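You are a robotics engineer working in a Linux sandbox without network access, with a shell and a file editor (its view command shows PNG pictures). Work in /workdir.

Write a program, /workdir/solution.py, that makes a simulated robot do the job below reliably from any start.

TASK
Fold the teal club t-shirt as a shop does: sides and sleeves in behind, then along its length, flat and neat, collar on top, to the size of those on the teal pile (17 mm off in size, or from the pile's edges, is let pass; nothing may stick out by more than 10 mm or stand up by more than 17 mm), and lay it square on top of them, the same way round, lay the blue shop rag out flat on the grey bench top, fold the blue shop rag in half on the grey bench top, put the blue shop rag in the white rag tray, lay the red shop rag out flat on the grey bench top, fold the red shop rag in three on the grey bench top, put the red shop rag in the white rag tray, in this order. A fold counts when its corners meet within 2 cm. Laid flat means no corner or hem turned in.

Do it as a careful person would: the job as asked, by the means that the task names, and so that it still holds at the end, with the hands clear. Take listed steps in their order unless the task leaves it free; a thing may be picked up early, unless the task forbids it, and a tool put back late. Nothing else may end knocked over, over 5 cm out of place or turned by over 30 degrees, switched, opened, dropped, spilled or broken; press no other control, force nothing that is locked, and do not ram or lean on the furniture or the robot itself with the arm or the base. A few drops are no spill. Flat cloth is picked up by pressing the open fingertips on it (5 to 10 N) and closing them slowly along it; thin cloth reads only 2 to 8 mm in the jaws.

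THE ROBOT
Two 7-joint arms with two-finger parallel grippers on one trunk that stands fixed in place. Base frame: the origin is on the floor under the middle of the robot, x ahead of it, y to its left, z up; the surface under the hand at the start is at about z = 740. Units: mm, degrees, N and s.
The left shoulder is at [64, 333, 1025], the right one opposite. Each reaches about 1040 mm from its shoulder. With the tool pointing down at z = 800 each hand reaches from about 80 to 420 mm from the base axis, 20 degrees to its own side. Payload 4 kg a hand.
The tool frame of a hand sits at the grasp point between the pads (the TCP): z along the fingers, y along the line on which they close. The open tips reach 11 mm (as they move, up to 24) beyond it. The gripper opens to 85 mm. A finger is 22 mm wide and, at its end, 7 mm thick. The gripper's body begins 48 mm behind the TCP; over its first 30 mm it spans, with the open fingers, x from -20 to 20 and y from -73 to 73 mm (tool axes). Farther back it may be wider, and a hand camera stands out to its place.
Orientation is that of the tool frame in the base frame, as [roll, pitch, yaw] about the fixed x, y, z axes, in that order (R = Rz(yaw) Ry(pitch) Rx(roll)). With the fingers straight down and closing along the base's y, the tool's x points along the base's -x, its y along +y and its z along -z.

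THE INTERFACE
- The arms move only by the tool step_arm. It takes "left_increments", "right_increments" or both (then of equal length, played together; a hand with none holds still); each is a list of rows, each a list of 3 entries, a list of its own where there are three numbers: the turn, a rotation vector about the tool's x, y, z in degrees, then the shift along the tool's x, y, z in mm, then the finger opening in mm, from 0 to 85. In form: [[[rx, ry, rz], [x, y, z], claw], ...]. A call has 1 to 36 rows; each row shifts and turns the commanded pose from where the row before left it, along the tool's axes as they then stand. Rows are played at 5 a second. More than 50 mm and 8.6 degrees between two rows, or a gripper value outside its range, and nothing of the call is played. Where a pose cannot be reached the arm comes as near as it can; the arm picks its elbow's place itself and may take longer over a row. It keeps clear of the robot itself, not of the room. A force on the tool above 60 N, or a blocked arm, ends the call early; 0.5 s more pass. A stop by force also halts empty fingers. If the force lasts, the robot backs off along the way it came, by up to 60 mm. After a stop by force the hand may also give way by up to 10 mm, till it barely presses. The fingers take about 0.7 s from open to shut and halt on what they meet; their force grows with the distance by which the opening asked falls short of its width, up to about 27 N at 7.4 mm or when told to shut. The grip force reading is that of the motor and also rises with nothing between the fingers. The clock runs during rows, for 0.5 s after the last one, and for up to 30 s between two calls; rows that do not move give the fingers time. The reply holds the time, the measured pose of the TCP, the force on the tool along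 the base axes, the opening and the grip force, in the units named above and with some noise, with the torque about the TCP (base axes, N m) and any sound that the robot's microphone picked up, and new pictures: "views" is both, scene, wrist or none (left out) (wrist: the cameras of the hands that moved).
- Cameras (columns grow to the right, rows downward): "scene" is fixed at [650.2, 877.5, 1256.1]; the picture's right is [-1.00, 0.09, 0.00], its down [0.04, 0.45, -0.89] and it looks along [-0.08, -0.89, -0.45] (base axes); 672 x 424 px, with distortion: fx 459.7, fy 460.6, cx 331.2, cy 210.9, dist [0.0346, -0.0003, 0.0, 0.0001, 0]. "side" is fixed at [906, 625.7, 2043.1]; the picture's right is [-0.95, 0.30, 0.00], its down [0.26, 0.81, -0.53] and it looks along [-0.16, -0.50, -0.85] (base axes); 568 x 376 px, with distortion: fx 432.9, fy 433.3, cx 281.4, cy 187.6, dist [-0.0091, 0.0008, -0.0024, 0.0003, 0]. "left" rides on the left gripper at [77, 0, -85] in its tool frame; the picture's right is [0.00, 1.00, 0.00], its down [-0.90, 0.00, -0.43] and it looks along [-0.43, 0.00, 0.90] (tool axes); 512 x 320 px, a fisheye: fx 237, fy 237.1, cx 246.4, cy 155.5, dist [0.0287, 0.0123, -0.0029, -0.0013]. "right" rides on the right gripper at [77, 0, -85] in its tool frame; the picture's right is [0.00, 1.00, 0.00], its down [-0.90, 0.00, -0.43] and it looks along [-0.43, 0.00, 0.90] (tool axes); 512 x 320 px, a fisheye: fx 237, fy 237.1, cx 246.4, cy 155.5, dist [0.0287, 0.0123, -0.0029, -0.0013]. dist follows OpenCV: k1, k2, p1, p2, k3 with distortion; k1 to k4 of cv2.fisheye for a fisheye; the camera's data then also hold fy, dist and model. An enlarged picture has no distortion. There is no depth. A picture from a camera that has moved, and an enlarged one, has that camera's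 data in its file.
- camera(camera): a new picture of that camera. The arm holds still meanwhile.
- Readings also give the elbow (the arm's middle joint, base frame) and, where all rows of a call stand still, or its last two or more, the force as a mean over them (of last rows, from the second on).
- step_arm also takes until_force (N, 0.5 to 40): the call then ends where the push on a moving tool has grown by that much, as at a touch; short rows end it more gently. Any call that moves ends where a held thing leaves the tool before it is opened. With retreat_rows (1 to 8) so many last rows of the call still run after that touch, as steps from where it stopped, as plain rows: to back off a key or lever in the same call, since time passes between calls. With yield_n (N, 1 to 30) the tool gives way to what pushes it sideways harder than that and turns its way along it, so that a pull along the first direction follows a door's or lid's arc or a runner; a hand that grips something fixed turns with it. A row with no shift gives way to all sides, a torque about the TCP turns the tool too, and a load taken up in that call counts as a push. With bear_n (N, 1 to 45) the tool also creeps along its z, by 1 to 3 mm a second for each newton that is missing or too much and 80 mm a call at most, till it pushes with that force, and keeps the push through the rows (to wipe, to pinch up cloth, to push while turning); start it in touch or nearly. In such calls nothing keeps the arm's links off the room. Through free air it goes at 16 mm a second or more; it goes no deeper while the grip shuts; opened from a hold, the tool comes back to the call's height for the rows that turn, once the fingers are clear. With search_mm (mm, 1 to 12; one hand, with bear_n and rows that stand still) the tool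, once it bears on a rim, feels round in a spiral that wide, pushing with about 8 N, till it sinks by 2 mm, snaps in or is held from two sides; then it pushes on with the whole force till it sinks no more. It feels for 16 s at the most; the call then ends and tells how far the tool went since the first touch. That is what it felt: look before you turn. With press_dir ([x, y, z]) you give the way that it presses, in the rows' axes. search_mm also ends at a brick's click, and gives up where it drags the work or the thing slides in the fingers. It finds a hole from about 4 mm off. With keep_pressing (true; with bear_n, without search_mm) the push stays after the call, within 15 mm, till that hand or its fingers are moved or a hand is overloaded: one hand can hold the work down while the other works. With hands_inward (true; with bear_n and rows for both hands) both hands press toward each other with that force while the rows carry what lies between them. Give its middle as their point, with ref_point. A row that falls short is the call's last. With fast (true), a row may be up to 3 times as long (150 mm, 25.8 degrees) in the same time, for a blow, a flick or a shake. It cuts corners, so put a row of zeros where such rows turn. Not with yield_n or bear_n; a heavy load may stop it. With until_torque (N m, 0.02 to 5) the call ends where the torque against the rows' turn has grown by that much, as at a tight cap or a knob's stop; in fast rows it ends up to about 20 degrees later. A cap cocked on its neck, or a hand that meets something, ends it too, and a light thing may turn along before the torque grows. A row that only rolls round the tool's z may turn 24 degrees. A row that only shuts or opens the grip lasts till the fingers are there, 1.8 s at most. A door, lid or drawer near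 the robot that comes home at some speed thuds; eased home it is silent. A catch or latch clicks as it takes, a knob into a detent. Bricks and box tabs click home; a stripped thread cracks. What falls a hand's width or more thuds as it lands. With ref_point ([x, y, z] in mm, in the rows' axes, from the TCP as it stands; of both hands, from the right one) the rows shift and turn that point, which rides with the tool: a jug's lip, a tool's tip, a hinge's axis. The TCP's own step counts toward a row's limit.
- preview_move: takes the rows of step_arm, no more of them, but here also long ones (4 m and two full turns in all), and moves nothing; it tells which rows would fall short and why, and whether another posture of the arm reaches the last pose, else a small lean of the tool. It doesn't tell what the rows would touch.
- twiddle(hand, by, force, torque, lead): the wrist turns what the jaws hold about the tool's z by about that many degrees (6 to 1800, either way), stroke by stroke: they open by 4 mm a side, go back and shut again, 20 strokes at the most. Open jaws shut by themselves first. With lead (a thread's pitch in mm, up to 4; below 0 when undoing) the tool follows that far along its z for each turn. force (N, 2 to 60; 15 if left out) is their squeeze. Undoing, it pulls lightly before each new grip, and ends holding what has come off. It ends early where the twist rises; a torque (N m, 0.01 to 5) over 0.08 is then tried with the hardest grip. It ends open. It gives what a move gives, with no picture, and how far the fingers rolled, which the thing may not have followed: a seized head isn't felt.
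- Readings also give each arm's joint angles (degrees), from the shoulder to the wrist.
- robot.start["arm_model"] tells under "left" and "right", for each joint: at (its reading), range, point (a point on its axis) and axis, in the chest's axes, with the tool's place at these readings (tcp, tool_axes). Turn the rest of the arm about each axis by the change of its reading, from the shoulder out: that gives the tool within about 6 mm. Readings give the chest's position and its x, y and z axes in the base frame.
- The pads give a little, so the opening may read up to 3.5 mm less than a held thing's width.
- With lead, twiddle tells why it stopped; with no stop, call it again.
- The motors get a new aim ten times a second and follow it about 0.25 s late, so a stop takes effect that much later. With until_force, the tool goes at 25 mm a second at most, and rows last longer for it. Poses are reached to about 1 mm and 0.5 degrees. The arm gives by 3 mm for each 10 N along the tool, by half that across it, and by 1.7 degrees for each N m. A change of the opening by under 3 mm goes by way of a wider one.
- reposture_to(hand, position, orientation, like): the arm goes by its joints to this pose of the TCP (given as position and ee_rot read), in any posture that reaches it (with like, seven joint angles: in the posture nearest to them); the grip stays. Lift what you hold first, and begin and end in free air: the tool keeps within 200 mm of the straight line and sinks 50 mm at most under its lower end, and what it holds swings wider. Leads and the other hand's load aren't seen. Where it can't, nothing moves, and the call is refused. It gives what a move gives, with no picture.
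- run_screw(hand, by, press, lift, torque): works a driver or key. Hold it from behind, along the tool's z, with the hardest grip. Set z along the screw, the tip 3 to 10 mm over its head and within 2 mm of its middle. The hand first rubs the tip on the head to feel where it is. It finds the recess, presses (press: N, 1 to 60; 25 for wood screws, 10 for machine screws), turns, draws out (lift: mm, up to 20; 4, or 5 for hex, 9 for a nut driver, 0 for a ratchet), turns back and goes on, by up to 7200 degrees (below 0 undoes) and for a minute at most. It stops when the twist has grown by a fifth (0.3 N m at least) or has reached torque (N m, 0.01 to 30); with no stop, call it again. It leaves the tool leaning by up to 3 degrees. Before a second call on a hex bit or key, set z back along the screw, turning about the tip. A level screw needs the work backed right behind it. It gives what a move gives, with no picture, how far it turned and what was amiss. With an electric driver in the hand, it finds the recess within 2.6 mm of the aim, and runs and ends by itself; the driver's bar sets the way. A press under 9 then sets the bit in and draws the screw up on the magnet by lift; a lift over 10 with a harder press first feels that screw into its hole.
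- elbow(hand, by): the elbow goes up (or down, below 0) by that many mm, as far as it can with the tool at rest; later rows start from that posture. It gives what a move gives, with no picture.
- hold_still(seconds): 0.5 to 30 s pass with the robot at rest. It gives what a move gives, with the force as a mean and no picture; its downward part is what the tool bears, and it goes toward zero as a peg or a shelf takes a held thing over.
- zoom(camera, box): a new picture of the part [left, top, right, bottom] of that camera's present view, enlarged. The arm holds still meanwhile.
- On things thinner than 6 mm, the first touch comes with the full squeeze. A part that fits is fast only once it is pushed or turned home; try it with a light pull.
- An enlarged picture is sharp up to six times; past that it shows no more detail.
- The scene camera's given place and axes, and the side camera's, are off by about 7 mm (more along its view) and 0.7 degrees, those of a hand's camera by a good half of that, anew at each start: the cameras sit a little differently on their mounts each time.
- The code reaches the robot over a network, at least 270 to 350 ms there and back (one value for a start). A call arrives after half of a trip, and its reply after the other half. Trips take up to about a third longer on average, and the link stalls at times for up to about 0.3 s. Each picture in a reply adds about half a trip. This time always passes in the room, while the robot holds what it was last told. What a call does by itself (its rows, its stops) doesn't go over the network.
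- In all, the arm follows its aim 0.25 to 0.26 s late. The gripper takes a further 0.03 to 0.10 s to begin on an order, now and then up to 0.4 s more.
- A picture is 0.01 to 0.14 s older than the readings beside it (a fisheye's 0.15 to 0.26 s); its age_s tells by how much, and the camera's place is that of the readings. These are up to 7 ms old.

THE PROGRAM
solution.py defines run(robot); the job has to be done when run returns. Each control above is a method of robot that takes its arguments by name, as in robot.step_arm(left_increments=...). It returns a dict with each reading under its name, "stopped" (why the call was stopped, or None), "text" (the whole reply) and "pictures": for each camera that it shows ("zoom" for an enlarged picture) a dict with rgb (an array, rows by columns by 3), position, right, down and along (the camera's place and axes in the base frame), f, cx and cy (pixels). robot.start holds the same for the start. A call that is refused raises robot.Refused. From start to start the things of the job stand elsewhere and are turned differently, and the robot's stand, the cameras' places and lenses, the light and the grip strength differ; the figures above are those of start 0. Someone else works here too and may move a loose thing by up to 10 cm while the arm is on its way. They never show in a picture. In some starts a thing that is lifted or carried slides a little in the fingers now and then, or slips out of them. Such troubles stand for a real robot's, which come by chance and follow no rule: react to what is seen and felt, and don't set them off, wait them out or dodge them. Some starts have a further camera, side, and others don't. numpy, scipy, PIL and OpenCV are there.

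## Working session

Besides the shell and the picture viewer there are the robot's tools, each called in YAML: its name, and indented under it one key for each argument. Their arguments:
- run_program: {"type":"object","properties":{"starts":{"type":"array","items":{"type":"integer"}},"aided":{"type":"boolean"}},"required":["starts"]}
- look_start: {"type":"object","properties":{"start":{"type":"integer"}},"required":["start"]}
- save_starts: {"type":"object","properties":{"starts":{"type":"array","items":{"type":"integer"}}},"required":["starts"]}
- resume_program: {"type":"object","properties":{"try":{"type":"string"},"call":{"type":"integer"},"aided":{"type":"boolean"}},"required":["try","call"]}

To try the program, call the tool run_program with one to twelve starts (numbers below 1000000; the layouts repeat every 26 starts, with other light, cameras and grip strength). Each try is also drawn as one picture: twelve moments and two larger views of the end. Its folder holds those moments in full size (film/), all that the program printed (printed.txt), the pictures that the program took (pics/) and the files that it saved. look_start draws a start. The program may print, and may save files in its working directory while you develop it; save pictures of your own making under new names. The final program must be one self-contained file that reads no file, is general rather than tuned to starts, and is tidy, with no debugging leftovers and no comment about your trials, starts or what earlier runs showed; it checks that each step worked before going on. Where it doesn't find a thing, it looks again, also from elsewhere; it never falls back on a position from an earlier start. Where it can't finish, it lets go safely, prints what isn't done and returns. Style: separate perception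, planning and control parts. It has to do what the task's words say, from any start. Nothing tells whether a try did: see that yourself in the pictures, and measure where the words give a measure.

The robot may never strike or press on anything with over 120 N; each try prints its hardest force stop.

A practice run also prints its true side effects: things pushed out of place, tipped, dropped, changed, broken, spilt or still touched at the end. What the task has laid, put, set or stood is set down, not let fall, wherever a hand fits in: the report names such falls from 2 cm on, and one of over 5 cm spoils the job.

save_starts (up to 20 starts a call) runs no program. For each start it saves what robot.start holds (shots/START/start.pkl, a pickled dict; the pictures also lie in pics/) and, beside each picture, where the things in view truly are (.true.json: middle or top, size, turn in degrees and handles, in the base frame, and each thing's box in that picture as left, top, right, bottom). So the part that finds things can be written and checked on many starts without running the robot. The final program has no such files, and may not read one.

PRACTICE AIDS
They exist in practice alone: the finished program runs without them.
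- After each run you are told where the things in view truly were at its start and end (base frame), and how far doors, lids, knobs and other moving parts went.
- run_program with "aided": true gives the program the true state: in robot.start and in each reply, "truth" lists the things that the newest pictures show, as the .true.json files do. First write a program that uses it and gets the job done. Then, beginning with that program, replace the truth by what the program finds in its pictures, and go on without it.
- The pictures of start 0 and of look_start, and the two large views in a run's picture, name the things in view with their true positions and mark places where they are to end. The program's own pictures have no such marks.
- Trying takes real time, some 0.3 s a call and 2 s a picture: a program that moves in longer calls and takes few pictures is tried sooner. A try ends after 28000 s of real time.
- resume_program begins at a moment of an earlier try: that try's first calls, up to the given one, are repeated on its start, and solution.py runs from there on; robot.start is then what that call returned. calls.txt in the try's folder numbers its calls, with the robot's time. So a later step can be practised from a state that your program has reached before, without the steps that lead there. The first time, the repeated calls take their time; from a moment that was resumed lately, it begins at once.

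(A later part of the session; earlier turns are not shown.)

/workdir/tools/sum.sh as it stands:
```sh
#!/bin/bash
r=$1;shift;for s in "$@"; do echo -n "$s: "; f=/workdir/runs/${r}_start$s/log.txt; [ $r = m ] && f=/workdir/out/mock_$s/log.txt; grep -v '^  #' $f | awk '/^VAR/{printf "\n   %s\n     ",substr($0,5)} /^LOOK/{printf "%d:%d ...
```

```bash
cd /workdir; cat src/g_plan.py
```

```text
# ======================================================================================
# Planning
# ======================================================================================

class Room:
    """What the arms and the cloths have to keep clear of."""

    NEAR, FAR, STAND_TOP = 200.0, 990.0, 900.0

    def __init__(self):
        self.right, self.left = -490.0, 500.0
        self.pile = self.tray = None
        self.cloths = {}

    def arm_gap(self, balls):
        """How far rows of balls keep from the walls, the robot's stand, the bench and what stands on it."""
        x, y, z = np.moveaxis(balls, -1, 0)
        under = z - BALL_RADII * (np.arange(len(BALL_RADII)) < len(BALL_RADII) - 1)
        gaps = [y - BALL_RADII - self.right - 12, self.FAR - x - BALL_RADII, under[..., :-1] - BENCH - 4,
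                np.maximum(x - self.NEAR + 15, z - self.STAND_TOP) - BALL_RADII]
        if self.pile:
            gaps.append(np.maximum(self.pile.distance(balls[..., :2]) - BALL_RADII - 12, under - PILE_TOP - 3))
        if self.tray:
            off_rim = np.abs((np.abs(self.tray.local(balls[..., :2])) - self.tray.size / 2 + 2).max(-1))
            gaps.append(np.maximum(off_rim - BALL_RADII, under - TRAY_RIM - 6))
        return min(gap.min() for gap in gaps)

    def finger_gap(self, spots, floor):
        """How far fingertips at these places keep from the tray's rim and from the sides of the pile."""
        off_rim = np.abs((np.abs(self.tray.local(spots)) - self.tray.size / 2 + 2).max(-1)).min() - 2
        return math.inf if floor >= PILE_TOP else min(off_rim, self.pile.distance(spots).min() - 6)

    def floor_at(self, place):
        """The height of what lies under a place."""
        if self.pile.distance(place) == 0:
            return PILE_TOP
        return TRAY_FLOOR if self.tray.distance(place) == 0 else BENCH

    def space(self, cloth):
        """A function that tells how far places lie from the bench's edges and from the other things."""
        grid = Grid((100, -760), (1100, 860), 8.0)
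        places = grid.places()
        x, y = np.moveaxis(places, -1, 0)
        free = (x > self.NEAR) & (x < self.FAR) & (y > self.right) & (y < self.left)
        for box in (self.pile, self.tray):
            free &= box.distance(places) > 0
        for other, shape in self.cloths.items():
            if other != cloth:
                free &= shape.inside(places) < 0
        field = grid.cell * (ndimage.distance_transform_edt(free) - ndimage.distance_transform_edt(~free))
        return lambda spots: grid.read(field, spots)

    def placings(self, cloth, footprint, bearings, bother):
        """Places, bearings and costs for a footprint (points along and across the bearing); the best first.

        bother(places, bearing) adds what else speaks against them.
        """
        space = self.space(cloth)
        places = Grid((220, -500), (900, 700), 20.0).places().reshape(-1, 2)
        found = []
        for bearing in bearings:
            crowding = np.maximum(28 - space(places[:, None] + rotated(footprint, bearing)), 0)
            costs = 4 * crowding.max(1) + 8 * crowding.mean(1) + bother(places, bearing)
            found += [(costs[i], bearing, places[i]) for i in np.argsort(costs)[:40]]
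        given = []
        for cost, bearing, place in sorted(found, key=lambda entry: entry[0]):
            if not any(abs(wrap(bearing - b)) < 20 and length(place - p) < 50 for b, p in given):
                given.append((bearing, place))
                yield place, bearing, cost


class Grip:
    """Where and how to pinch cloth.

    The fingers come down round spot and close along outward, or up to play degrees off it. The hand
    slides meanwhile, so that the inner finger may stay put, and dip lowers the outer one. spare is the
    cloth beyond the pinch, and least is what the jaws should read.
    """

    def __init__(self, spot, outward, opening, spare, play=30, slide=0.0, floor=BENCH, dip=0.0, least=1.85, fuss=18):
        self.fuss = fuss
        self.spot, self.outward, self.least = np.asarray(spot, float), unit(outward), least
        self.opening, self.spare, self.play, self.floor, self.dip = opening, spare, play, floor, dip
        self.slide = -slide * opening / 2 * self.outward
        self.held = self.spot + self.slide
        self.edge = self.held + self.outward * spare

    @classmethod
    def across(cls, edge, outward, opening, depth, **options):
        """Rolls an edge up against the outer finger; the inner one comes down so deep within the cloth."""
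        grip = cls(edge - unit(outward) * (depth - opening / 2), outward, opening, depth - 4, **options)
        grip.edge = np.asarray(edge, float)
        return grip


class Stop:
    """A moment of a move: where the fingertips are, by how much the cloth has turned, and how far it is turned over."""

    def __init__(self, places, heights, turn=0.0, pace=45.0, lean=(0.0, 0.0), over=0.0):
        self.places = np.reshape(places, (-1, 2))
        self.heights = np.broadcast_to(heights, len(self.places))
        self.turn, self.pace, self.lean, self.over = turn, pace, np.asarray(lean), over


class Move:
    """Grips, the stops that they go through, and how they let go.

    At the end the held edges face along ways, and the fingers go on that way by stroke. An edge that
    was turned over is stroked flat; any other is unrolled. result is where the cloth should then lie.
    """

    def __init__(self, grips, stops, ways, stroke, unroll=False, result=None, opening=20.0, rise=1.0):
        self.grips, self.stops, self.stroke, self.unroll, self.result = grips, stops, stroke, unroll, result
        self.ways = np.broadcast_to(ways, (len(grips), 2))
        self.back = (max(grip.spare for grip in grips) + V['uback']) * unroll
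        self.opening, self.rise = self.back + 4 if unroll else opening, rise

    def finger_gap(self, room):
        """How far the fingers keep from the tray and the pile as they let go."""
        first, last = (-self.back, self.stroke + self.opening) if self.unroll else (
            -self.opening / 2, self.stroke + self.opening / 2)
        end = self.stops[-1]
        return min(room.finger_gap(finger_track(place, way, first, last), end.heights[0])
                   for place, way in zip(end.places, self.ways))


def finger_track(place, way, first, last):
    """Points of the patch that fingers cover, from first to last along a way."""
    along, across = np.meshgrid(np.linspace(first - 7, last + 7, 15), (-11, 0, 11))
    return place + along[..., None] * way + across[..., None] * left_of(way)


class Stance:
    """A hand over a grip, turned to a yaw and tilted about the line on which it closes."""

    HOVER = 9.0

    def __init__(self, hand, arm, room, grip, yaw, tilt):
        self.hand, self.arm, self.room, self.grip, self.known = hand, arm, room, grip, {}
        self.askew = wrap(yaw + 90 - heading(grip.outward), 180)
        height = grip.floor + self.HOVER + 11 * abs(math.sin(math.radians(tilt)))
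        self.pose = tool_at((*grip.spot, height), yaw, tilt * direction(yaw) - grip.dip * grip.outward, fingertips(grip.opening))

    def posture(self, swivel):
        """The arm's joints and balls, or None if it cannot stand so."""
        if swivel not in self.known:
            joints = self.arm.natural(self.pose, swivel)
            balls = None if joints is None else self.arm.balls(joints)
            self.known[swivel] = (joints, balls) if joints is not None and self.room.arm_gap(balls) > 0 else None
        return self.known[swivel]


class Hold:
    """One hand's way of taking a grip and carrying it through stops; its lean turns with the cloth."""

    def __init__(self, stance, index, stops, lean):
        self.stance, self.index, self.stops, self.lean = stance, index, stops, lean
        self.hand, self.arm, self.grip, self.pinch = stance.hand, stance.arm, stance.grip, stance.pose
        self.traced, self.posture, self.cost = {}, None, 0.0

    def pose(self, stop):
        place, yaw = stop.places[self.index], self.pinch[3] + stop.turn - 2 * stop.over * self.stance.askew
        lean = rotated(self.lean, stop.turn) + stop.lean
        pose = self.arm.posed((*place, stop.heights[self.index]), yaw, lean, fingertips())
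        return shifted(pose, up=np.abs(tool_axes(pose)[2, :2]) @ (11, 8))

    def way(self):
        return [shifted(self.pinch, self.grip.slide, 12)] + [self.pose(stop) for stop in self.stops]

    def hand_balls(self):
        return np.array([pose[:3] + HAND_BALLS @ tool_axes(pose).T for pose in self.way])

    def balls(self, counts, swivel):
        """The arm's balls along the move, or None if it can't be made."""
        if swivel not in self.traced:
            keys = [self.pinch] + self.way
            poses = [a + (b - a) * k / n for a, b, n in zip(keys, keys[1:], counts) for k in range(1, n + 1)]
            traced = self.arm.trace(self.stance.posture(swivel)[0], poses)
            self.traced[swivel] = traced[1] if traced and self.stance.room.arm_gap(traced[1]) > 0 else None
        return self.traced[swivel]


def hold_choices(hand, arm, room, grips, index, stops):
    """The ways in which a hand may take one of the grips, each with a cost and the elbow's swivel."""
    grip, choices = grips[index], []
    inward = unit(grips[1 - index].held - grip.held) if len(grips) == 2 else np.array([0, -SIDE[hand]])
    for off in (0, grip.play, -grip.play):
        closing = rotated(grip.outward, off)
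        if room.finger_gap(finger_track(grip.spot, closing, -grip.opening / 2, grip.opening / 2), grip.floor) < 7:
            continue
        for yaw, tilt in itertools.product(arm.yaws(grip.spot, heading(closing) - 90), (0, 15, -15, 30, -30, 45, -45)):
            stance = Stance(hand, arm, room, grip, yaw, tilt)
            twist = max(abs(yaw + stop.turn - arm.mid_yaw(stop.places[index])) for stop in stops)
            if twist < 185 and 250 < arm.upright(stance.pose)[4] < arm.upper + arm.fore - 14:
                for lean in (0, 16, 32, 48):
                    hold = Hold(stance, index, stops, lean * inward)
                    cost = grip.fuss * bool(off) + 0.5 * abs(tilt) + 0.5 * lean + 0.25 * max(twist - 90, 0)
                    choices += [(cost + 0.6 * abs(swivel), hold, swivel) for swivel in (0, 45, -45)]
    return sorted(choices, key=lambda choice: choice[0])[:250]


def plan_holds(arms, resting, room, grips, stops, effort=160):
    """The holds with which the hands can take these grips through these stops, or None.

    resting holds the balls of each arm when it is out of the way.
    """
    tips = [np.array([(*grip.edge, grip.floor) for grip in grips])] * 2
    tips += [np.column_stack([stop.places, stop.heights]) for stop in stops]
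    turns = np.abs(np.diff([0, 0] + [stop.turn for stop in stops]))
    counts = [1 + int(max(np.linalg.norm(b - a, axis=1).max() / 70, turn / 20))
              for a, b, turn in zip(tips, tips[1:], turns)]
    teams = []
    for hands in itertools.permutations(HANDS, len(grips)):
        stretch = sum(max(max(length(t[i] - arms[h].shoulder) for t in tips) - 650, 0) for i, h in enumerate(hands))
        crossed = max(max(SIDE[hands[0]] * (t[-1, 1] - t[0, 1]) for t in tips), 0)
        if stretch < 680 and crossed < 130:
            choices = [hold_choices(h, arms[h], room, grips, i, stops) for i, h in enumerate(hands)]
            teams += [(0.1 * stretch + 0.2 * crossed + sum(c[0] for c in team), team) for team in itertools.product(*choices)]

    @functools.cache
    def can_stand(*stances):
        postures = [stance.posture(swivel) for stance, swivel in stances]
        return all(postures) and (len(postures) == 1 or arms_apart(postures[0][1], postures[1][1]) > 0)

    @functools.cache
    def hands_clear(*holds):
        return len(holds) == 1 or arms_apart(holds[0].hand_balls, holds[1].hand_balls) > 0

    for cost, team in sorted(teams, key=lambda entry: entry[0]):
        holds, balls = [hold for _, hold, _ in team], []
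        if (any(hold.traced.get(swivel, True) is None for _, hold, swivel in team)
                or not can_stand(*((hold.stance, swivel) for _, hold, swivel in team)) or not hands_clear(*holds)):
            continue
        for _, hold, swivel in team:
            effort -= 0.01 if swivel in hold.traced else 1
            balls.append(hold.balls(counts, swivel))
            if balls[-1] is None:
                break
        else:
            if arms_apart(balls[0], balls[1] if len(team) == 2 else resting[OTHER[holds[0].hand]]) > 0:
                for _, hold, swivel in team:
                    hold.posture, hold.cost = hold.stance.posture(swivel)[0], cost
                return holds
        if effort < 0:
            break
    return None


def hang_stops(grips, centre, hang, above, turn):
    """Stops that lift held cloth till it hangs free and bring the grips above these places."""
    spots = np.array([grip.held for grip in grips])
    middle, goal = spots.mean(0), above.mean(0)
    start = middle + np.clip(0.6 * (centre - middle), -120, 120)
    start += (np.clip(start, (380, -250), (640, 330)) - start) * 0.6
    stops = [Stop(spots, grips[0].floor + 45), Stop(spots - middle + start, BENCH + hang + 40)]
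    steps = 1 + int(abs(turn) / 40)
    for k in range(1, steps + 1):
        share = k / steps
        apart = rotated(spots - middle, share * turn) * (1 - share) + rotated(above - goal, (share - 1) * turn) * share
        stops.append(Stop(start + (goal - start) * share + apart, BENCH + hang + 40 - 20 * share, share * turn))
    return stops


def lay_stops(ends, bearing, run, turn):
    """Stops that draw hanging cloth out on the bench, toward a bearing, till the grips are at the ends."""
    last = min(70.0, 0.3 * run)
    return [Stop(ends - last * direction(bearing), BENCH + 0.45 * last, turn), Stop(ends, BENCH + 3, turn, pace=25)]


def fold_stops(grips, goals, floor, lean):
    """Stops that turn the held flap over, so that the edge at each grip comes to lie at its goal."""
    held = np.array([grip.edge - grip.outward * grip.spare for grip in grips])
    inward = unit(np.mean(goals, axis=0) - held.mean(0))
    runs = np.array([goal - inward * grip.spare for grip, goal in zip(grips, goals)]) - held
    flaps = np.linalg.norm(runs, axis=1) / 2
    return [Stop(held + along * runs, floor + 3 + up * flaps, pace=25, lean=-share * lean * inward, over=share)
            for along, up, share in V['arc']]


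def halving_stops(grips, way, hang):
    """Stops that lift a ridge till both halves of the cloth hang from it, and draw them down, one on the other."""
    held, lean, drag = np.array([grip.held for grip in grips]), -V['rlean'] * way, V['rdrag']
    touch = held + (25 - drag) * way
    return [Stop(held, BENCH + 0.6 * hang, pace=25), Stop(held, BENCH + hang + 20, pace=25),
            Stop(touch - 45 * way, BENCH + hang + 50, pace=25), Stop(touch, BENCH + hang + 20, pace=15),
            Stop(touch + 0.45 * hang * way, BENCH + 0.92 * hang, pace=15),
            Stop(touch + (0.8 * hang + 0.65 * drag) * way, BENCH + 0.3 * hang, pace=15, lean=lean),
            Stop(touch + (hang + drag) * way, BENCH + V['rlow'], pace=15, lean=lean)]


def transfer_stops(grips, packet, goal, floor, drag, flip=False, lean=0.0):
    """Stops that lift a folded cloth by the edge that its box's axis points to, and lay it into the box goal.

    That edge ends up where the axis of goal points to; with flip, the other face comes up.
    """
    turn = wrap(heading(goal.axis) - heading(packet.axis) + 180 * flip)
    held = np.array([grip.edge - grip.outward * grip.spare for grip in grips])
    middle = held.mean(0)
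    ahead = packet.local(middle)[0]
    hang = ahead + packet.size[0] / 2
    high = max(floor, PILE_TOP) + hang + 40
    start, end = middle - 0.8 * hang * packet.axis, goal.at(ahead + goal.size[0] / 2 - packet.size[0] / 2, 0)
    above = end - goal.axis * (hang + drag)
    stops = [Stop(held - back * hang * packet.axis, grips[0].floor + 10 + up * hang, pace=25)
             for back, up in ((0.15, 0.3), (0.5, 0.72), (0.8, 1.05))]
    for share in np.linspace(0, 1, 2 + int(abs(turn) / 30)):
        stops.append(Stop(start + (above - start) * share + rotated(held - middle, share * turn), high, share * turn, pace=25))
    apart = rotated(held - middle, turn)
    lean = -lean * goal.axis
    stops.append(Stop(above + apart, floor + hang + 14, turn, pace=8, lean=lean))
    stops += [Stop(end + apart - goal.axis * (back * hang + share * drag), floor + V['tlow'] + up * hang, turn, pace=15, lean=lean)
              for back, share, up in ((0.85, 1, 0.9), (0.55, 0.6, 0.66), (0.2, 0.2, 0.3), (0, 0, 0))]
    return stops


def camera_poses(arms, sample, outline):
    """Hands and poses from which a hand's camera sees most of an outline; the best first."""
    middle = (outline.min(0) + outline.max(0)) / 2
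    found = []
    for hand, height, ahead, turn in itertools.product(HANDS, (400, 490, 580), (-70, -20, 30, 80), (0, 90)):
        yaw = 180 - turn * SIDE[hand]
        place = np.clip(middle + ahead * direction(yaw + 180), (330, -380), (760, 640))
        pose = arms[hand].posed((*place, BENCH + height), yaw, -10 * direction(yaw), CAMERA_ON_TOOL)
        seen = sample.from_pose(pose).sees(outline, BENCH).mean()
        found.append((600 * (1 - seen) + 0.12 * height + 0.15 * length(place - middle) + 0.25 * turn
                      + 0.5 * length(pose[4:]) + 0.1 * max(-SIDE[hand] * place[1], -60), hand, pose))
    return [(hand, pose) for _, hand, pose in sorted(found, key=lambda entry: entry[0])]
```

```bash
cd /workdir; cat src/h_ctl.py
```

```text
# ======================================================================================
# Control
# ======================================================================================

class Slip(Trouble):
    """The fingers did not get the cloth, or lost it."""


class Body:
    """Moves the arms along poses, after checking the way against the joints and the room."""

    CALL_ROWS = 36
    CLEAR = BENCH + 150

    def __init__(self, robot, room):
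        self.robot, self.room = robot, room
        chest = np.array(robot.start["chest position"], float)
        self.arms = {h: Arm(robot.start["arm_model"][h], chest) for h in HANDS}
        self.reply = dict(robot.start)
        self.opening = {h: min(85.0, self.width(h)) for h in HANDS}

    def resting(self):
        """The balls of each arm at its resting place."""
        return {h: self.arms[h].balls(self.posture(h, self.rest(h))) for h in HANDS}

    def note(self, reply):
        self.reply.update(reply)
        return reply

    def clock(self):
        return float(self.reply["t"])

    def joints(self, hand):
        return np.array(self.reply[hand + "_joint angles"], float)

    def pose(self, hand):
        return self.arms[hand].pose_of(np.array(self.reply[hand + "_position"], float),
                                       self.reply[hand + "_ee_rot"], self.joints(hand))

    def tip(self, hand):
        pose = self.pose(hand)
        return pose[:3] + tool_axes(pose) @ fingertips(self.width(hand))

    def width(self, hand):
        return float(self.reply[hand + "_width"])

    def picture(self, hand):
        return self.note(self.robot.camera(camera=hand))["pictures"][hand]

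    def enlarged(self, hand, box):
        return self.note(self.robot.zoom(camera=hand, box=[int(v) for v in box]))["pictures"]["zoom"]

    def passable(self, ways, twist=360.0):
        """Whether these ways can be gone; an arm that is too near to something may not come nearer."""
        now = {h: self.arms[h].balls(self.joints(h))[None] for h in HANDS}
        balls = dict(now)
        for hand, rows in in_step({h: self.pose(h) for h in ways}, ways, 55).items():
            traced = self.arms[hand].trace(self.joints(hand), rows, twist)
            if traced is None or self.room.arm_gap(traced[1]) < min(0, self.room.arm_gap(now[hand])) - 4:
                return False
            balls[hand] = traced[1]
        return arms_apart(*balls.values()) > min(0, arms_apart(*now.values())) - 4

    def swing_gap(self, steps):
        """The least gap that is left when the arms go by their joints, one after the other, to these postures."""
        joints, gaps = {h: self.joints(h) for h in HANDS}, [0.0]
        for hand, _, posture in steps:
            balls, other = self.arms[hand].sweep(joints[hand], posture), self.arms[OTHER[hand]].balls(joints[OTHER[hand]])
            gaps += [self.room.arm_gap(balls) - min(0, self.room.arm_gap(balls[0])), balls[:, -1, 2].min() - BENCH - 85,
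                     arms_apart(balls, other) - min(0, arms_apart(balls[0], other))]
            joints[hand] = posture
        return min(gaps)

    def swing(self, targets):
        """Brings the arms by their joints to poses and postures, if need be by way of their resting places."""
        rests = {h: (h, self.rest(h), self.posture(h, self.rest(h))) for h in HANDS}
        ends = {h: (h, *targets[h]) for h in HANDS}
        plans = [[rests[h] for h in first] + [ends[h] for h in order]
                 for count in range(3) for first in itertools.permutations(HANDS, count) for order in (HANDS, HANDS[::-1])]
        for steps in plans:
            if self.swing_gap(steps) < -6:
                continue
            try:
                for hand, pose, posture in steps:
                    if np.abs(posture - self.joints(hand)).max() > 3:
                        angles = Rotation.from_matrix(tool_axes(pose)).as_euler("xyz", degrees=True)
                        self.note(self.robot.reposture_to(hand=hand, position=pose[:3].tolist(),
                                                          orientation=angles.tolist(), like=posture.tolist()))
            except self.robot.Refused:
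                continue
            if all(length(self.pose(h)[:3] - targets[h][0][:3]) < 20 for h in HANDS):
                return True
        return False

    def posture(self, hand, pose):
        """Joint angles for a pose that keep the arm clear of the room."""
        arm = self.arms[hand]
        for swivel in (0, 35, -35, 70, -70):
            joints = arm.natural(pose, swivel)
            if joints is not None and self.room.arm_gap(arm.balls(joints)) > 0:
                return joints
        raise NoWay("the arm finds no posture there")

    def play(self, rows, openings=None, **options):
        """Plays rows of poses; openings gives a hand one opening, or one for each row. Tells why it stopped early."""
        count = len(next(iter(rows.values())))
        claws = {h: np.broadcast_to((openings or {}).get(h, self.opening[h]), count) for h in rows}
        for first in range(0, count, self.CALL_ROWS):
            calls = {}
            for h in rows:
                last, steps = self.pose(h) if first == 0 else rows[h][first - 1], []
                for pose, claw in list(zip(rows[h], claws[h]))[first:first + self.CALL_ROWS]:
                    axes = tool_axes(last)
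                    turn = np.degrees(turn_vector(axes.T @ tool_axes(pose)))
                    steps.append([turn.round(3).tolist(), (axes.T @ (pose[:3] - last[:3])).round(3).tolist(),
                                  round(float(claw), 2)])
                    last = pose
                calls[h + "_increments"] = steps
                self.opening[h] = steps[-1][2]
            try:
                stopped = self.note(self.robot.step_arm(**calls, **options))["stopped"]
            except self.robot.Refused as refusal:
                stopped = str(refusal) or "a move was refused"
            if stopped:
                return stopped
        return None

    def follow(self, ways, pace=45.0, openings=None, **options):
        """Goes through the poses on straight lines."""
        return self.play(in_step({h: self.pose(h) for h in ways}, ways, pace), openings, **options)

    def go(self, ways, pace=45.0, openings=None, within=12.0):
        """Follows ways, and checks that their end was reached."""
        stopped = self.follow(ways, pace, openings)
        if stopped or any(length(self.pose(h)[:3] - ways[h][-1][:3]) > within for h in ways):
            raise Trouble(stopped or "an arm fell short")

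    def above(self, hand, pose):
        """A pose over this one, clear of everything on the bench."""
        return pose if pose[2] >= self.CLEAR else self.arms[hand].posed((*pose[:2], self.CLEAR), pose[3], pose[4:])

    def aside(self, hand, poses, by):
        """A hand's pose drawn back toward its resting place and away from the other hand."""
        pose = poses[hand]
        way = self.rest(hand)[:2] - pose[:2]
        return shifted(pose, unit(unit(way) + 0.7 * unit(pose[:2] - poses[OTHER[hand]][:2])) * min(by, length(way) + 40))

    def rest(self, hand, yaw=None):
        """The hand's resting place, turned as nearly to a yaw as is easy."""
        place = (390.0, max(SIDE[hand] * 400.0, self.room.right + 150), 1080.0)
        middle = self.arms[hand].mid_yaw(place)
        return self.arms[hand].posed(place, middle if yaw is None else np.clip(yaw, middle - 90, middle + 90))

    def travel(self, goals, openings, then=None, postures=None, retry=True):
        """Brings the empty hands to goals, in postures from which they can go on through then.

        postures are known to allow that. A hand without a goal goes out of the way.
        """
        goals = {h: goals[h] if h in goals else self.rest(h, self.pose(h)[3]) for h in HANDS}
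        highs = {h: self.above(h, goals[h]) for h in HANDS}
        rises = {h: [self.above(h, self.pose(h))] for h in HANDS}
        steps = len(next(iter(then.values()))) if then else 0
        onward = {h: [goals[h]] + (then or {}).get(h, [goals[h]] * steps) for h in HANDS}
        if self.passable({h: rises[h] + [highs[h]] + onward[h] for h in HANDS}, 100 if retry else 360):
            self.go({h: rises[h] + [highs[h], goals[h]] for h in HANDS}, openings=openings)
            return
        if any(self.pose(h)[2] < self.CLEAR - 5 for h in HANDS):
            self.follow(rises)
            parting = {h: [self.aside(h, {k: self.pose(k) for k in HANDS}, 130)] for h in HANDS}
            if arms_apart(*(self.arms[h].balls(self.joints(h)) for h in HANDS)) < 60 and self.passable(parting):
                self.follow(parting)
        if self.swing_in(goals, highs, postures or {}, openings):
            return
        if not retry:
            raise NoWay("the hands cannot get there")
        self.withdraw()
        self.travel(goals, openings, then, postures, retry=False)

    def swing_in(self, goals, highs, postures, openings):
        """Swings the arms to waiting places and goes on to the goals, with both hands at once or one by one."""
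        for spreads in sorted(itertools.product((0, 130, 260, 390), repeat=2), key=sum):
            targets, balls = {}, {}
            for hand, spread in zip(HANDS, spreads):
                start = goals[hand] if hand in postures else highs[hand]
                known = postures[hand] if hand in postures else self.posture(hand, start)
                wait = self.aside(hand, highs, spread)
                traced = self.arms[hand].trace(known, [*np.linspace(start, highs[hand], 4), *np.linspace(highs[hand], wait, 6)])
                if traced and self.room.arm_gap(traced[1]) > -6:
                    targets[hand], balls[hand] = (wait, traced[0]), traced[1]
            if len(targets) < 2:
                continue
            orders = [[HANDS]] * bool(arms_apart(*balls.values()) > -8)
            orders += [[(a,), (b,)] for a, b in itertools.permutations(HANDS)
                       if min(arms_apart(balls[a], balls[b][-1]), arms_apart(balls[a][0], balls[b]) + 18) > 10]
            if orders and self.swing(targets):
                for hands in orders[0]:
                    self.go({h: [highs[h], goals[h]] for h in hands}, openings=openings)
                return True
        return False

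    def withdraw(self):
        """Raises the elbows and takes the hands to their resting places on straight lines, as far as they can go."""
        for hand in 2 * HANDS:
            if np.abs(self.joints(hand)[[0, 2]]).max() > 100:
                with contextlib.suppress(self.robot.Refused):
                    self.note(self.robot.elbow(hand=hand, by=150))
            pose = self.pose(hand)
            way = {hand: [self.above(hand, pose), self.rest(hand, pose[3])]}
            if length(pose[:3] - way[hand][-1][:3]) > 40 and self.passable(way):
                self.follow(way)


class Fingers:
    """Pinches cloth, carries it and lets it go."""

    EMPTY = 0.6

    def __init__(self, body):
        self.body = body

    @staticmethod
    def ways(holds, stops):
        return {hold.hand: [hold.pose(stop) for stop in stops] for hold in holds}

    def pinch(self, holds):
        """Takes the grips, in postures that allow the stops to come; a hand that gets nothing tries again, wider."""
        body = self.body
        body.travel({hold.hand: hold.pinch for hold in holds}, {hold.hand: hold.grip.opening for hold in holds},
                    {hold.hand: hold.way for hold in holds}, {hold.hand: hold.posture for hold in holds})
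        hook('hover', holds)
        self.shut(holds)
        for wider in (8, 14):
            empty = [hold for hold in holds if body.width(hold.hand) < (hold.grip.least if wider == 8 else self.EMPTY)]
            if empty:
                hook('again', [(hold.hand, body.width(hold.hand)) for hold in empty])
                again = {hold.hand: hold.pinch for hold in empty}
                body.follow({h: [shifted(body.pose(h), up=20)] for h in again})
                body.go({h: [shifted(pose, up=up) for up in (12, 12, 12, 0)] for h, pose in again.items()},
                        openings={hold.hand: hold.grip.opening + wider for hold in empty})
                self.shut(empty)
        hook('pinched', holds)
        self.check(holds)

    def shut(self, holds):
        """Presses the open fingertips on the cloth and closes them along it."""
        body = self.body
        shares, sink = np.array([1, 1, 1, 1, *np.linspace(1, 0, V['n'] + 1)[1:], 0]), 5.0
        for _ in range(3):
            rows, openings = {}, {}
            for hold in holds:
                pose, width = body.pose(hold.hand), body.width(hold.hand)
                slide = hold.grip.slide * width / hold.grip.opening
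                rows[hold.hand] = [shifted(pose, (1 - share) * slide + (0.3 * (k % 2), 0), -sink * min(k + 1, 2) / 2)
                                   for k, share in enumerate(shares)]
                openings[hold.hand] = shares * max(width, 0) * (width > 8)
            if not body.play(rows, openings, bear_n=V['press']):
                break
            shares, sink = shares[2:], 0.0

    def check(self, holds):
        if any(self.body.width(hold.hand) < self.EMPTY for hold in holds):
            raise Slip("the fingers are empty")

    def carry(self, holds, stops, first=False):
        """Takes the held cloth through stops; where the arms cannot lean as planned at the end, they stay upright."""
        body = self.body
        ways, paces = self.ways(holds, stops), [stop.pace for stop in stops]
        if first:
            ways, paces = {h: [shifted(body.pose(h), up=16)] + way for h, way in ways.items()}, [16] + paces
        try:
            body.go(ways, paces, within=30)
        except Trouble:
            last = stops[-1]
            if not last.lean.any() or any(length(body.tip(hold.hand)[:2] - last.places[hold.index]) > 70 for hold in holds):
                raise
            hook('upright')
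            body.go(self.ways(holds, [Stop(last.places, last.heights, last.turn, over=last.over)]), 15, within=30)
        finally:
            self.check(holds)

    def stretch(self, holds, most):
        """Draws the hands apart till the cloth is taut, and tells how far apart they then are."""
        body = self.body
        a, b = (body.tip(hold.hand)[:2] for hold in holds)
        apart = unit(a - b) * max(most - length(a - b), 10) / 2
        body.follow({hold.hand: [shifted(body.pose(hold.hand), sign * apart)] for hold, sign in zip(holds, (1, -1))},
                    pace=5, until_force=V['taut'])
        self.check(holds)
        a, b = (body.tip(hold.hand)[:2] for hold in holds)
        return length(a - b)

    def let_go(self, holds, move):
        hook('laid', holds)
        (self.unroll if move.unroll else self.stroke)(holds, move)
        hook('released', holds)

    def stroke(self, holds, move):
        """Opens the fingers and strokes the edge of the cloth outward as they leave it."""
        body = self.body
        path = [(0, 0)] * 2 + [(move.stroke * k / 3, move.rise * k / 3) for k in (1, 2, 3)] * (move.stroke > 0)
        path += [(move.stroke, 16), (move.stroke, 56)]
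        body.play({hold.hand: [shifted(body.pose(hold.hand), out * way, up) for out, up in path]
                   for hold, way in zip(holds, move.ways)},
                  {hold.hand: max(move.opening, body.width(hold.hand) + 17) for hold in holds})

    def unroll(self, holds, move):
        """Sets the fingers down, draws the cloth back with the inner one till its edge lies flat, and forward again."""
        body = self.body
        rows, openings = {}, {}
        for hold, way in zip(holds, move.ways):
            pose, out = body.pose(hold.hand), rotated(hold.grip.outward, move.stops[-1].turn)
            jaws = unit(tool_axes(pose)[:2, 1])
            jaws *= np.sign(jaws @ out)
            back = -move.back * out
            path = [(np.array([0.3 * (k % 2), 0]), 0) for k in range(3)]
            path += [(back * k / 5, move.opening * k / 5) for k in range(1, 6)]
            path += [(back + (move.stroke * way - back) * k / 5, move.opening) for k in range(6)]
            rows[hold.hand] = [shifted(pose, inner + jaws * opening / 2, -2) for inner, opening in path]
            openings[hold.hand] = np.array([opening for _, opening in path], float)
        if body.play(rows, openings, bear_n=V['kpress']):
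            body.play({h: [body.pose(h)] * 3 for h in rows}, dict.fromkeys(rows, move.opening))
        body.follow({h: [shifted(body.pose(h), up=45)] for h in rows})

    def smooth(self, hold, path):
        """Presses the fingertips along a path: places of the inner finger, outward from the grip's spot, and openings."""
        body, hand, grip, axes = self.body, hold.hand, hold.grip, tool_axes(hold.pinch)
        jaws = unit(axes[:2, 1]) * np.sign(axes[:2, 1] @ grip.outward)

        def pose(inner, opening, height):
            shift = axes @ (fingertips(grip.opening) - fingertips(opening))
            return shifted(hold.pinch, shift[:2] + jaws * (inner + opening / 2), shift[2] + height - Stance.HOVER)

        path = [path[0]] * 3 + [*path, path[-1]]
        body.travel({hand: pose(*path[0], 35)}, {hand: path[0][1]}, {hand: [pose(*path[0], 5)]}, {hand: hold.posture})
        body.go({hand: [pose(*path[0], 5)]})
        body.play({hand: [shifted(pose(*step, 0), (0.3 * (k % 2), 0)) for k, step in enumerate(path)]},
                  {hand: [opening for _, opening in path]}, bear_n=V['ipress'])
        body.follow({hand: [shifted(body.pose(hand), up=45)]})

    def pat(self, hold, stops):
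        """Takes the shut fingers through stops."""
        self.body.travel({hold.hand: hold.pinch}, {hold.hand: 2}, {hold.hand: hold.way}, {hold.hand: hold.posture})
        self.body.go(self.ways([hold], stops), 48)

    def put_down(self):
        """Lowers whatever the hands still hold, over the middle of the bench if they can, and opens them."""
        body, room = self.body, self.body.room
        shut = [h for h in HANDS if body.opening[h] < 1]
        full = [h for h in shut if body.width(h) > self.EMPTY]
        if not shut:
            return
        tips = {h: body.tip(h) for h in shut}
        if full and max(tips[h][2] for h in full) > BENCH + 60:
            middle = np.mean([tips[h][:2] for h in full], axis=0)
            for share in (1, 0.5, 0):
                shift, ways = share * (np.clip(middle, (480, -60), (620, 160)) - middle), {}
                for h, tip in tips.items():
                    place = tip[:2] + shift
                    near = min(box.distance(place) for box in (room.pile, room.tray)) < 50
                    low = (PILE_TOP + 15 if near else BENCH + 20) + 130 * (h not in full)
                    ways[h] = [body.arms[h].posed((*place, z), body.pose(h)[3], point=fingertips()) for z in (tip[2], low)]
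                if body.passable(ways):
                    body.follow(ways)
                    break
        body.play({h: [shifted(body.pose(h), up=up) for up in (0, 0, 15, 45)] for h in shut}, dict.fromkeys(shut, 34))
```

```bash
cd /workdir; tools/sum.sh 043 0 1 2 3 5 7 8 9 11 14 15 19
```

```text
0: 1:22 draw 2:23 3:30 draw 4:63 5:22 draw 6:29 slant 7:32 draw 8:29 draw 9:36 ends 10:36 draw 11:37 hem 12:74 iron 13:75 FLAT 
   F2.0
     fold 14:38 
   T2.1.tray
     put 15:34 ![the blue rag does not lie neatly in the tray] unfold 16:37 draw 17:17 draw 18:20 draw 19:31 ends + 20:23 draw 21:27 draw 22:31 slant + 23:51 hem 24:70 iron 25:73 FLAT 
   F2.0
     fold + 26:35 
   T2.2.tray
     put 27:32 28:17 draw 29:31 slant + ![the fingers are empty] 30:32 slant + 31:63 hem 32:73 iron 33:73 iron 34:73 over 35:74 iron iron 36:74 iron 37:74 
1: 1:26 draw 2:24 3:30 draw 4:61 5:24 draw + 6:35 slant 7:39 hem + 8:75 FLAT 
   F2.0
     fold 9:38 
   T2.2.tray
     put 10:35 11:17 draw 12:35 slant 13:54 hem + 14:74 FLAT 
   F3.1
     fold 15:25 ![the red rag is not folded neatly] unfold 16:62 hem 17:74 FLAT 
   F3.1
     fold + 18:28 ![the red rag is not folded neatly] unfold 19:26 hem + 20:74 FLAT 
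   F3.1
     fold + 21:26 ![the red rag is not folded neatly] unfold 22:42 hem 23:75 FLAT 
   F3.1
     fold + 24:26 ![the red rag is not folded neatly] unfold 25:63 hem 26:76 FLAT 
   F3.1
     fold + 27:25 
   T3.2.tray
     put 28:24 
2: 1:22 draw 2:27 3:30 draw 4:61 5:27 draw + 6:30 slant + 7:49 hem 8:74 FLAT 
   F2.0
     fold 9:36 
   T2.0.tray
     put 10:36 11:17 draw 12:32 slant 13:56 hem 14:74 FLAT 
   F3.0
     fold 15:26 
   T3.1.tray
     put 16:23 17:23 undo 18:30 19:36 20:30 slant 21:34 draw 22:27 draw 23:29 draw 24:42 draw + 25:39 hem 26:74 iron 27:72 iron 28:70 hem 29:75 iron 30:75 FLAT 
   F2.0
     fold 31:37 
   T2.1.0
     put 32:33 ![again] unfold 33:27 hem 34:37 part 35:34 hem 36:36 slant 37:27 
3: 1:20 draw 2:23 3:30 draw 4:58 5:23 draw 6:29 hem 7:43 part 8:74 iron 9:74 FLAT 
   F2.0
     fold 10:38 
   T2.1.tray
     put 11:33 ![the blue rag does not lie neatly in the tray] unfold 12:34 hem 13:57 hem 14:69 over 15:69 iron 16:75 FLAT 
   F2.0
     fold 17:36 ![the blue rag is not folded neatly] unfold 18:69 iron iron 19:70 hem 20:72 iron iron 21:74 FLAT 
   F2.0
     fold 22:37 
   T2.0.tray
     put 23:35 24:16 draw 25:29 slant + 26:30 draw + 27:15 draw 28:44 hem 29:74 FLAT 
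   F3.1
     fold ![the fingers are empty] 30:65 hem 31:74 iron 32:74 iron 33:75 over 34:74 iron iron 35:74 iron 36:75 hem 37:74 FLAT 
   F3.1
     fold + 38:27 
   T3.0.tray
     put 39:26 
5: 1:22 draw 2:28 3:30 draw 4:54 5:27 draw 6:25 slant 7:44 hem 8:74 iron 9:75 FLAT 
   F2.0
     fold 10:38 
   T2.2.tray
     put 11:37 ![the blue rag does not lie neatly in the tray] unfold 12:68 hem 13:74 FLAT 
   F2.0
     fold 14:37 
   T2.0.tray
     put 15:38 16:16 draw 17:29 slant + 18:27 draw + 19:28 ends + + ![the fingers are empty] 20:26 draw 21:27 ends + + ![the fingers are empty] 22:26 draw + 23:29 ends 24:26 draw 25:30 draw 26:30 draw + 27:23 draw 28:37 hem 29:39 part 30:38 hem 31:39 slant 32:29 
7: 1:22 draw 2:26 3:30 draw 4:60 5:26 draw 6:29 draw 7:44 part 8:74 iron 9:74 iron 10:72 hem + 11:70 over 12:45 part 13:70 iron iron 14:74 iron 15:74 FLAT 
   F2.0
     fold 16:37 ![the blue rag is not folded neatly] unfold 17:69 hem 18:72 iron 19:74 FLAT 
   F2.0
     fold 20:36 
   T2.1.tray
     put 21:39 22:17 draw 23:50 hem 24:74 FLAT 
   F3.1
     fold 25:26 ![the red rag is not folded neatly] unfold 26:45 hem 27:47 hem 28:71 over + 29:74 iron 30:75 FLAT 
   F3.1
     fold + 31:29 ![the red rag is not folded neatly] unfold 32:31 slant + 33:55 hem 34:74 iron iron 35:74 iron 36:74 FLAT 
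8: 1:22 draw 2:29 3:30 draw 4:62 5:29 draw 6:46 hem 7:74 iron 8:74 FLAT 
   F2.0
     fold 9:38 
   T2.1.tray
     put 10:35 ![the blue rag does not lie neatly in the tray] unfold 11:34 hem + 12:43 draw 13:33 ends 14:36 draw + 15:34 draw 16:40 draw 17:28 hem + 18:30 draw 19:30 ends 20:39 draw 21:35 draw 22:34 draw ![the fingers are empty] 23:23 draw 24:24 ends 25:21 draw 26:19 draw ![the blue rag does not come to lie flat] 27:17 draw 28:38 slant 29:41 hem 30:74 FLAT 
   F3.0
     fold 31:25 ![the red rag is not folded neatly] unfold ![the fingers are empty] 32:25 draw 33:31 ends 34:35 draw 35:27 draw 36:45 
9: 1:22 draw 2:34 3:30 draw 4:58 5:34 draw 6:44 hem + 7:74 iron 8:74 FLAT 
   F2.0
     fold 9:37 ![the blue rag is not folded neatly] unfold 10:48 hem 11:73 FLAT 
   F2.0
     fold 12:37 
   T2.0.tray
     put 13:35 14:17 draw 15:36 slant 16:44 hem + 17:68 hem 18:65 over 19:60 part 20:61 part 21:70 iron iron iron iron 22:70 iron iron iron 23:71 hem + 24:72 iron iron iron 25:73 iron iron 26:73 over 27:74 iron iron 28:75 iron 29:75 hem 30:75 iron iron 31:75 iron iron 32:74 FLAT 
   F3.1
     fold 33:25 
   T3.0.tray
     put 34:22 
11: 1:22 draw 2:16 3:30 draw 4:62 5:15 draw 6:39 draw + 7:35 ends 8:32 draw 9:29 draw 10:25 draw + 11:27 draw 12:42 hem 13:74 iron 14:74 iron 15:74 over 16:73 iron iron 17:74 iron iron 18:73 hem 19:74 iron iron 20:74 FLAT 
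   F2.0
     fold 21:37 
   T2.0.tray
     put 22:39 23:17 draw 24:29 draw 25:40 ends 26:40 hem 27:67 hem + 28:67 over 29:71 iron 30:64 hem 31:70 iron iron iron 32:74 iron iron 33:74 over 34:23 draw 35:40 ends 36:30 
14: 1:21 draw 2:24 3:30 draw 4:54 5:24 draw 6:35 draw 7:50 hem 8:74 iron 9:74 FLAT 
   F2.0
     fold 10:38 
   T2.1.tray
     put 11:35 ![the blue rag does not lie neatly in the tray] unfold 12:34 part 13:33 hem 14:35 draw 15:29 draw + 16:33 ends 17:41 draw 18:30 draw 19:29 draw 20:30 draw 21:31 ends + 22:37 part 23:52 hem ![stopped in row 14 (right hand): the force on t] 24:52 hem ![stopped in row 12 (right hand): the force on t] 25:52 hem ![the blue rag does not come to lie flat] 26:18 draw 27:31 slant ![an arm fell short] 28:31 slant + 29:21 draw 30:15 draw 31:35 hem 32:41 part 33:51 hem 34:72 iron iron 35:75 FLAT 
15: 1:21 draw 2:25 3:30 draw 4:62 5:25 draw + 6:28 draw 7:26 slant 8:51 hem 9:74 FLAT 
   F2.0
     fold 10:37 
   T2.2.tray
     put 11:36 12:16 draw 13:39 slant 14:57 hem 15:69 iron 16:72 over 17:73 FLAT 
   F3.0
     fold 18:27 ![the red rag is not folded neatly] unfold 19:36 draw 20:29 draw 21:34 part 22:39 draw 23:36 hem 24:56 hem 25:57 hem 26:74 iron iron 27:74 iron 28:74 over 29:74 iron iron 30:74 iron 31:75 FLAT 
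   F3.0
     fold + 32:26 ![the red rag is not folded neatly] unfold 33:43 draw 34:32 draw 35:47 
19: 1:22 draw 2:18 3:30 draw 4:63 5:17 draw 6:32 draw 7:37 draw 8:33 draw + 9:25 slant + 10:35 draw 11:32 ends 12:41 hem 13:72 iron 14:73 FLAT 
   F2.0
     fold 15:38 
   T2.0.tray
     put 16:36 17:16 draw 18:29 draw 19:38 slant 20:71 iron 21:73 FLAT 
   F3.1
     fold 22:24 
   T3.1.tray
     put 23:21 ![the red rag does not lie neatly in the tray] undo 24:29 25:36 26:29 draw 27:25 draw + 28:28 draw 29:42 hem 30:48 hem 31:48 hem 32:51 part 33:51 hem 34:49 hem 35:49 hem 36:48 part ![the fingers are empty] 37:52 
```

```bash
cd /workdir; cat tools/t_chk.py; python3 tools/t_chk.py runs/043_start* | cut -c1-200
```

```text
import sys,glob,pickle,re,os,itertools
src=''.join(open(f).read() for f in sorted(glob.glob('/workdir/src/[a-f]_*.py')));exec(src)
np.set_printoptions(precision=0,suppress=True,linewidth=200)
class S: pass
def load(f):
    d=pickle.load(open(f,'rb'));m=np.unpackbits(d['mask'])[:np.prod(d['shape'])].reshape(d['shape']).astype(bool)
    g=Grid((0,0),(10,10),1.0);g.corner=d['corner'];g.shape=d['shape']
    s=S();s.grid=g;s.area=lambda m:m.sum();s.tint=lambda n:np.zeros_like(m)
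    return Shape(s,m),d['truth']
def miss(C,box,n):
    C=box.local(C)
    if n==2: return min(max(length(C[a]-C[b]),length(C[c]-C[d])) for a,b,c,d in((0,1,2,3),(0,3,1,2)))
    best=1e9
    for k in range(4):
      P=np.roll(C,k,0)
      for sy in(1,-1):
        T=np.array([(45.3,136*sy),(45.3,-136*sy),(-45.3,-136*sy),(-45.3,136*sy)]);best=min(best,np.linalg.norm(P-T,axis=1).max())
    return best
if __name__=='__main__':
  rows=[]
  for d in sys.argv[1:]:
    L=open(d+'/log.txt').read().split('\n');k=0;var=''
    for l in L:
        if l.startswith('VAR'): var=l[4:]
        if l.startswith('LOOK'): k=int(l.split()[1]);cl=l.split()[2]
        if l.startswith('BOX') and cl!='teal':
            sh,t=load(d+'/s%02d.pkl'%k)
            if not t: continue
            n=int(var[1]) if var[:1] in('F','T') else 2+(cl=='red')
            b=Box.around(sh.rim,(1,0));b=sh.box(b.axis if b.size[0]<b.size[1] else left_of(b.axis));P=b.local(sh.rim)
            gap=-sh.inside(outline(b)).min() if 0 else 0
            rows.append((n,miss(np.array(t['own_corners'])[:,:2],b,n),d[-12:],k,var,b.size,np.ptp(P,axis=0),sh.area/1000,-sh.inside(b.outline()),t['top_z']-740))
  for r in sorted(rows,key=lambda r:r[:2]): print(r[0],'%3.0f'%r[1],*r[2:7],'%.1f'%r[7],*r[8:])
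2   2 /043_start15 10 F2.0 [137. 274.] [140. 278.] 38.0 [ 3.  4.  0. -1.] 19.0
2   2 s/043_start3 10 F2.0 [137. 276.] [139. 280.] 38.1 [ 4.  4. -1. -1.] 13.0
2   4 s/043_start3 22 F2.0 [136. 275.] [139. 278.] 37.5 [ 4.  2.  1. 14.] 19.0
2   4 s/043_start1 9 F2.0 [137. 276.] [140. 279.] 38.2 [ 2.  3. -1. -0.] 10.0
2   5 s/043_start8 9 F2.0 [137. 276.] [139. 281.] 38.3 [ 3.  1. -1. -1.] 14.0
2   6 s/043_start9 9 F2.0 [137. 277.] [139. 279.] 37.8 [ 4.  3. -1. 14.] 18.0
2   8 s/043_start5 10 F2.0 [138. 275.] [140. 278.] 38.0 [4. 5. 1. 1.] 15.0
2   9 /043_start14 10 F2.0 [137. 276.] [141. 281.] 38.4 [ 2.  2. -1. -0.] 15.0
2   9 /043_start11 21 F2.0 [137. 273.] [139. 275.] 37.7 [ 1. -0.  4.  8.] 19.0
2  12 /043_start15 11 T2.2.tray [134. 271.] [138. 276.] 36.3 [6. 1. 2. 2.] 36.0
2  12 s/043_start2 31 F2.0 [137. 275.] [140. 278.] 37.8 [ 3.  5. -0.  6.] 17.0
2  13 s/043_start3 11 T2.1.tray [118. 272.] [129. 286.] 33.2 [-3. -4.  3.  0.] 24.0
2  13 /043_start19 16 T2.0.tray [132. 274.] [139. 282.] 36.3 [ 7.  9. -2.  3.] 22.0
2  18 /043_start14 11 T2.1.tray [125. 274.] [135. 283.] 35.0 [ 3.  1. -1. -1.] 29.0
2  18 s/043_start2 10 T2.0.tray [134. 272.] [137. 278.] 36.6 [5. 5. 2. 4.] 22.0
2  22 s/043_start2 9 F2.0 [134. 272.] [137. 283.] 36.6 [3. 5. 4. 3.] 32.0
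2  26 s/043_start5 14 F2.0 [136. 275.] [141. 281.] 37.8 [ 6.  3. -1. -2.] 20.0
2  27 /043_start19 15 F2.0 [136. 277.] [139. 281.] 38.2 [ 1.  5. -0. -2.] 15.0
2  27 s/043_start1 10 T2.2.tray [134. 266.] [143. 278.] 35.6 [10.  6. 11.  4.] 24.0
2  27 s/043_start0 26 F2.0 [133. 268.] [144. 285.] 35.7 [26. 12.  0.  0.] 64.0
2  28 s/043_start9 12 F2.0 [135. 279.] [138. 285.] 37.9 [9. 2. 0. 4.] 20.0
2  29 s/043_start8 10 T2.1.tray [127. 277.] [139. 285.] 35.0 [14.  5.  1. 18.] 24.0
2  31 s/043_start7 20 F2.0 [138. 262.] [144. 273.] 36.9 [ 5.  3. -6.  1.] 46.0
2  31 s/043_start9 13 T2.0.tray [131. 275.] [135. 283.] 36.0 [12.  3.  2.  2.] 29.0
2  32 s/043_start0 14 F2.0 [137. 277.] [140. 282.] 38.3 [ 4.  4.  2. -2.] 18.0
2  36 s/043_start0 27 T2.2.tray [133. 240.] [140. 266.] 32.8 [-5. 11.  7.  4.] 77.0
2  37 s/043_start5 11 T2.2.tray [134. 275.] [141. 291.] 37.0 [15.  4.  6.  4.] 22.0
2  38 s/043_start3 23 T2.0.tray [132. 274.] [136. 283.] 35.7 [ 7.  6.  8. 15.] 30.0
2  40 s/043_start7 16 F2.0 [135. 273.] [140. 279.] 37.3 [ 4. 11.  0.  0.] 28.0
2  46 s/043_start2 32 T2.1.0 [122. 272.] [135. 281.] 33.8 [-3.  7.  5.  8.] 20.0
2  75 s/043_start3 17 F2.0 [130. 273.] [144. 281.] 36.1 [5. 3. 0. 6.] 30.0
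2  98 s/043_start5 15 T2.0.tray [142. 264.] [150. 272.] 38.2 [-1.  5.  2.  6.] 37.0
2 139 s/043_start0 15 T2.1.tray [133. 266.] [142. 271.] 35.0 [ 4. -3. 24. -1.] 33.0
2 201 s/043_start7 21 T2.1.tray [150. 272.] [169. 283.] 39.5 [ 9.  0. 34.  6.] 67.0
2 218 /043_start11 22 T2.0.tray [149. 252.] [206. 265.] 39.2 [ 9. 22. -2. 21.] 39.0
3  11 /043_start19 22 F3.1 [ 87. 277.] [ 91. 283.] 24.6 [2. 1. 0. 0.] 23.0
3  12 s/043_start1 15 F3.1 [ 88. 283.] [101. 290.] 25.3 [14.  6.  4.  1.] 24.0
3  14 s/043_start2 16 T3.1.tray [ 85. 281.] [ 88. 284.] 23.8 [ 4. -2.  5.  4.] 39.0
3  15 s/043_start9 33 F3.1 [ 90. 278.] [ 98. 282.] 25.6 [ 1. -1.  4. -1.] 20.0
3  15 /043_start15 18 F3.0 [ 98. 281.] [109. 289.] 27.4 [-1.  7.  7. 10.] 22.0
3  20 s/043_start8 31 F3.0 [ 90. 282.] [ 96. 292.] 25.5 [11.  1.  5.  3.] 24.0
3  25 s/043_start2 15 F3.0 [ 96. 281.] [100. 286.] 26.8 [ 2. 11.  4.  7.] 20.0
3  25 /043_start19 23 T3.1.tray [ 79. 273.] [ 83. 279.] 21.8 [-2.  3.  0.  1.] 40.0
3  31 s/043_start9 34 T3.0.tray [ 84. 268.] [102. 277.] 22.9 [13.  6.  3.  8.] 36.0
3  32 s/043_start1 27 F3.1 [ 87. 280.] [ 98. 285.] 25.2 [9. 4. 1. 4.] 19.0
3  37 s/043_start1 21 F3.1 [ 93. 281.] [107. 292.] 26.5 [1. 9. 5. 7.] 20.0
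3  38 s/043_start7 31 F3.1 [104. 292.] [114. 301.] 29.7 [13. 10. 12. 13.] 23.0
3  44 s/043_start1 18 F3.1 [101. 290.] [105. 296.] 28.1 [15.  7. 11. 12.] 34.0
3  45 s/043_start7 25 F3.1 [ 92. 292.] [ 99. 298.] 26.5 [ 2. 11.  2. 17.] 28.0
3  46 s/043_start1 24 F3.1 [ 91. 279.] [112. 285.] 26.1 [ 7.  1.  3. 11.] 24.0
3  49 s/043_start3 38 F3.1 [ 99. 275.] [104. 283.] 27.5 [-3.  4. -0.  7.] 21.0
3  49 s/043_start1 28 T3.2.tray [ 87. 282.] [ 94. 285.] 24.7 [10.  2.  1.  8.] 38.0
3  52 /043_start15 32 F3.0 [ 91. 279.] [104. 295.] 26.9 [-2.  0. 11. -8.] 25.0
3  60 s/043_start3 39 T3.0.tray [ 99. 270.] [110. 279.] 26.8 [ 9.  3.  8. 14.] 52.0
3  98 s/043_start2 19 T3.1.tray [134. 268.] [138. 275.] 36.0 [11.  4. -1.  2.] 23.0
3 108 /043_start19 25 T3.1.tray [133. 273.] [139. 279.] 36.4 [ 7.  9. -3.  2.] 22.0
```

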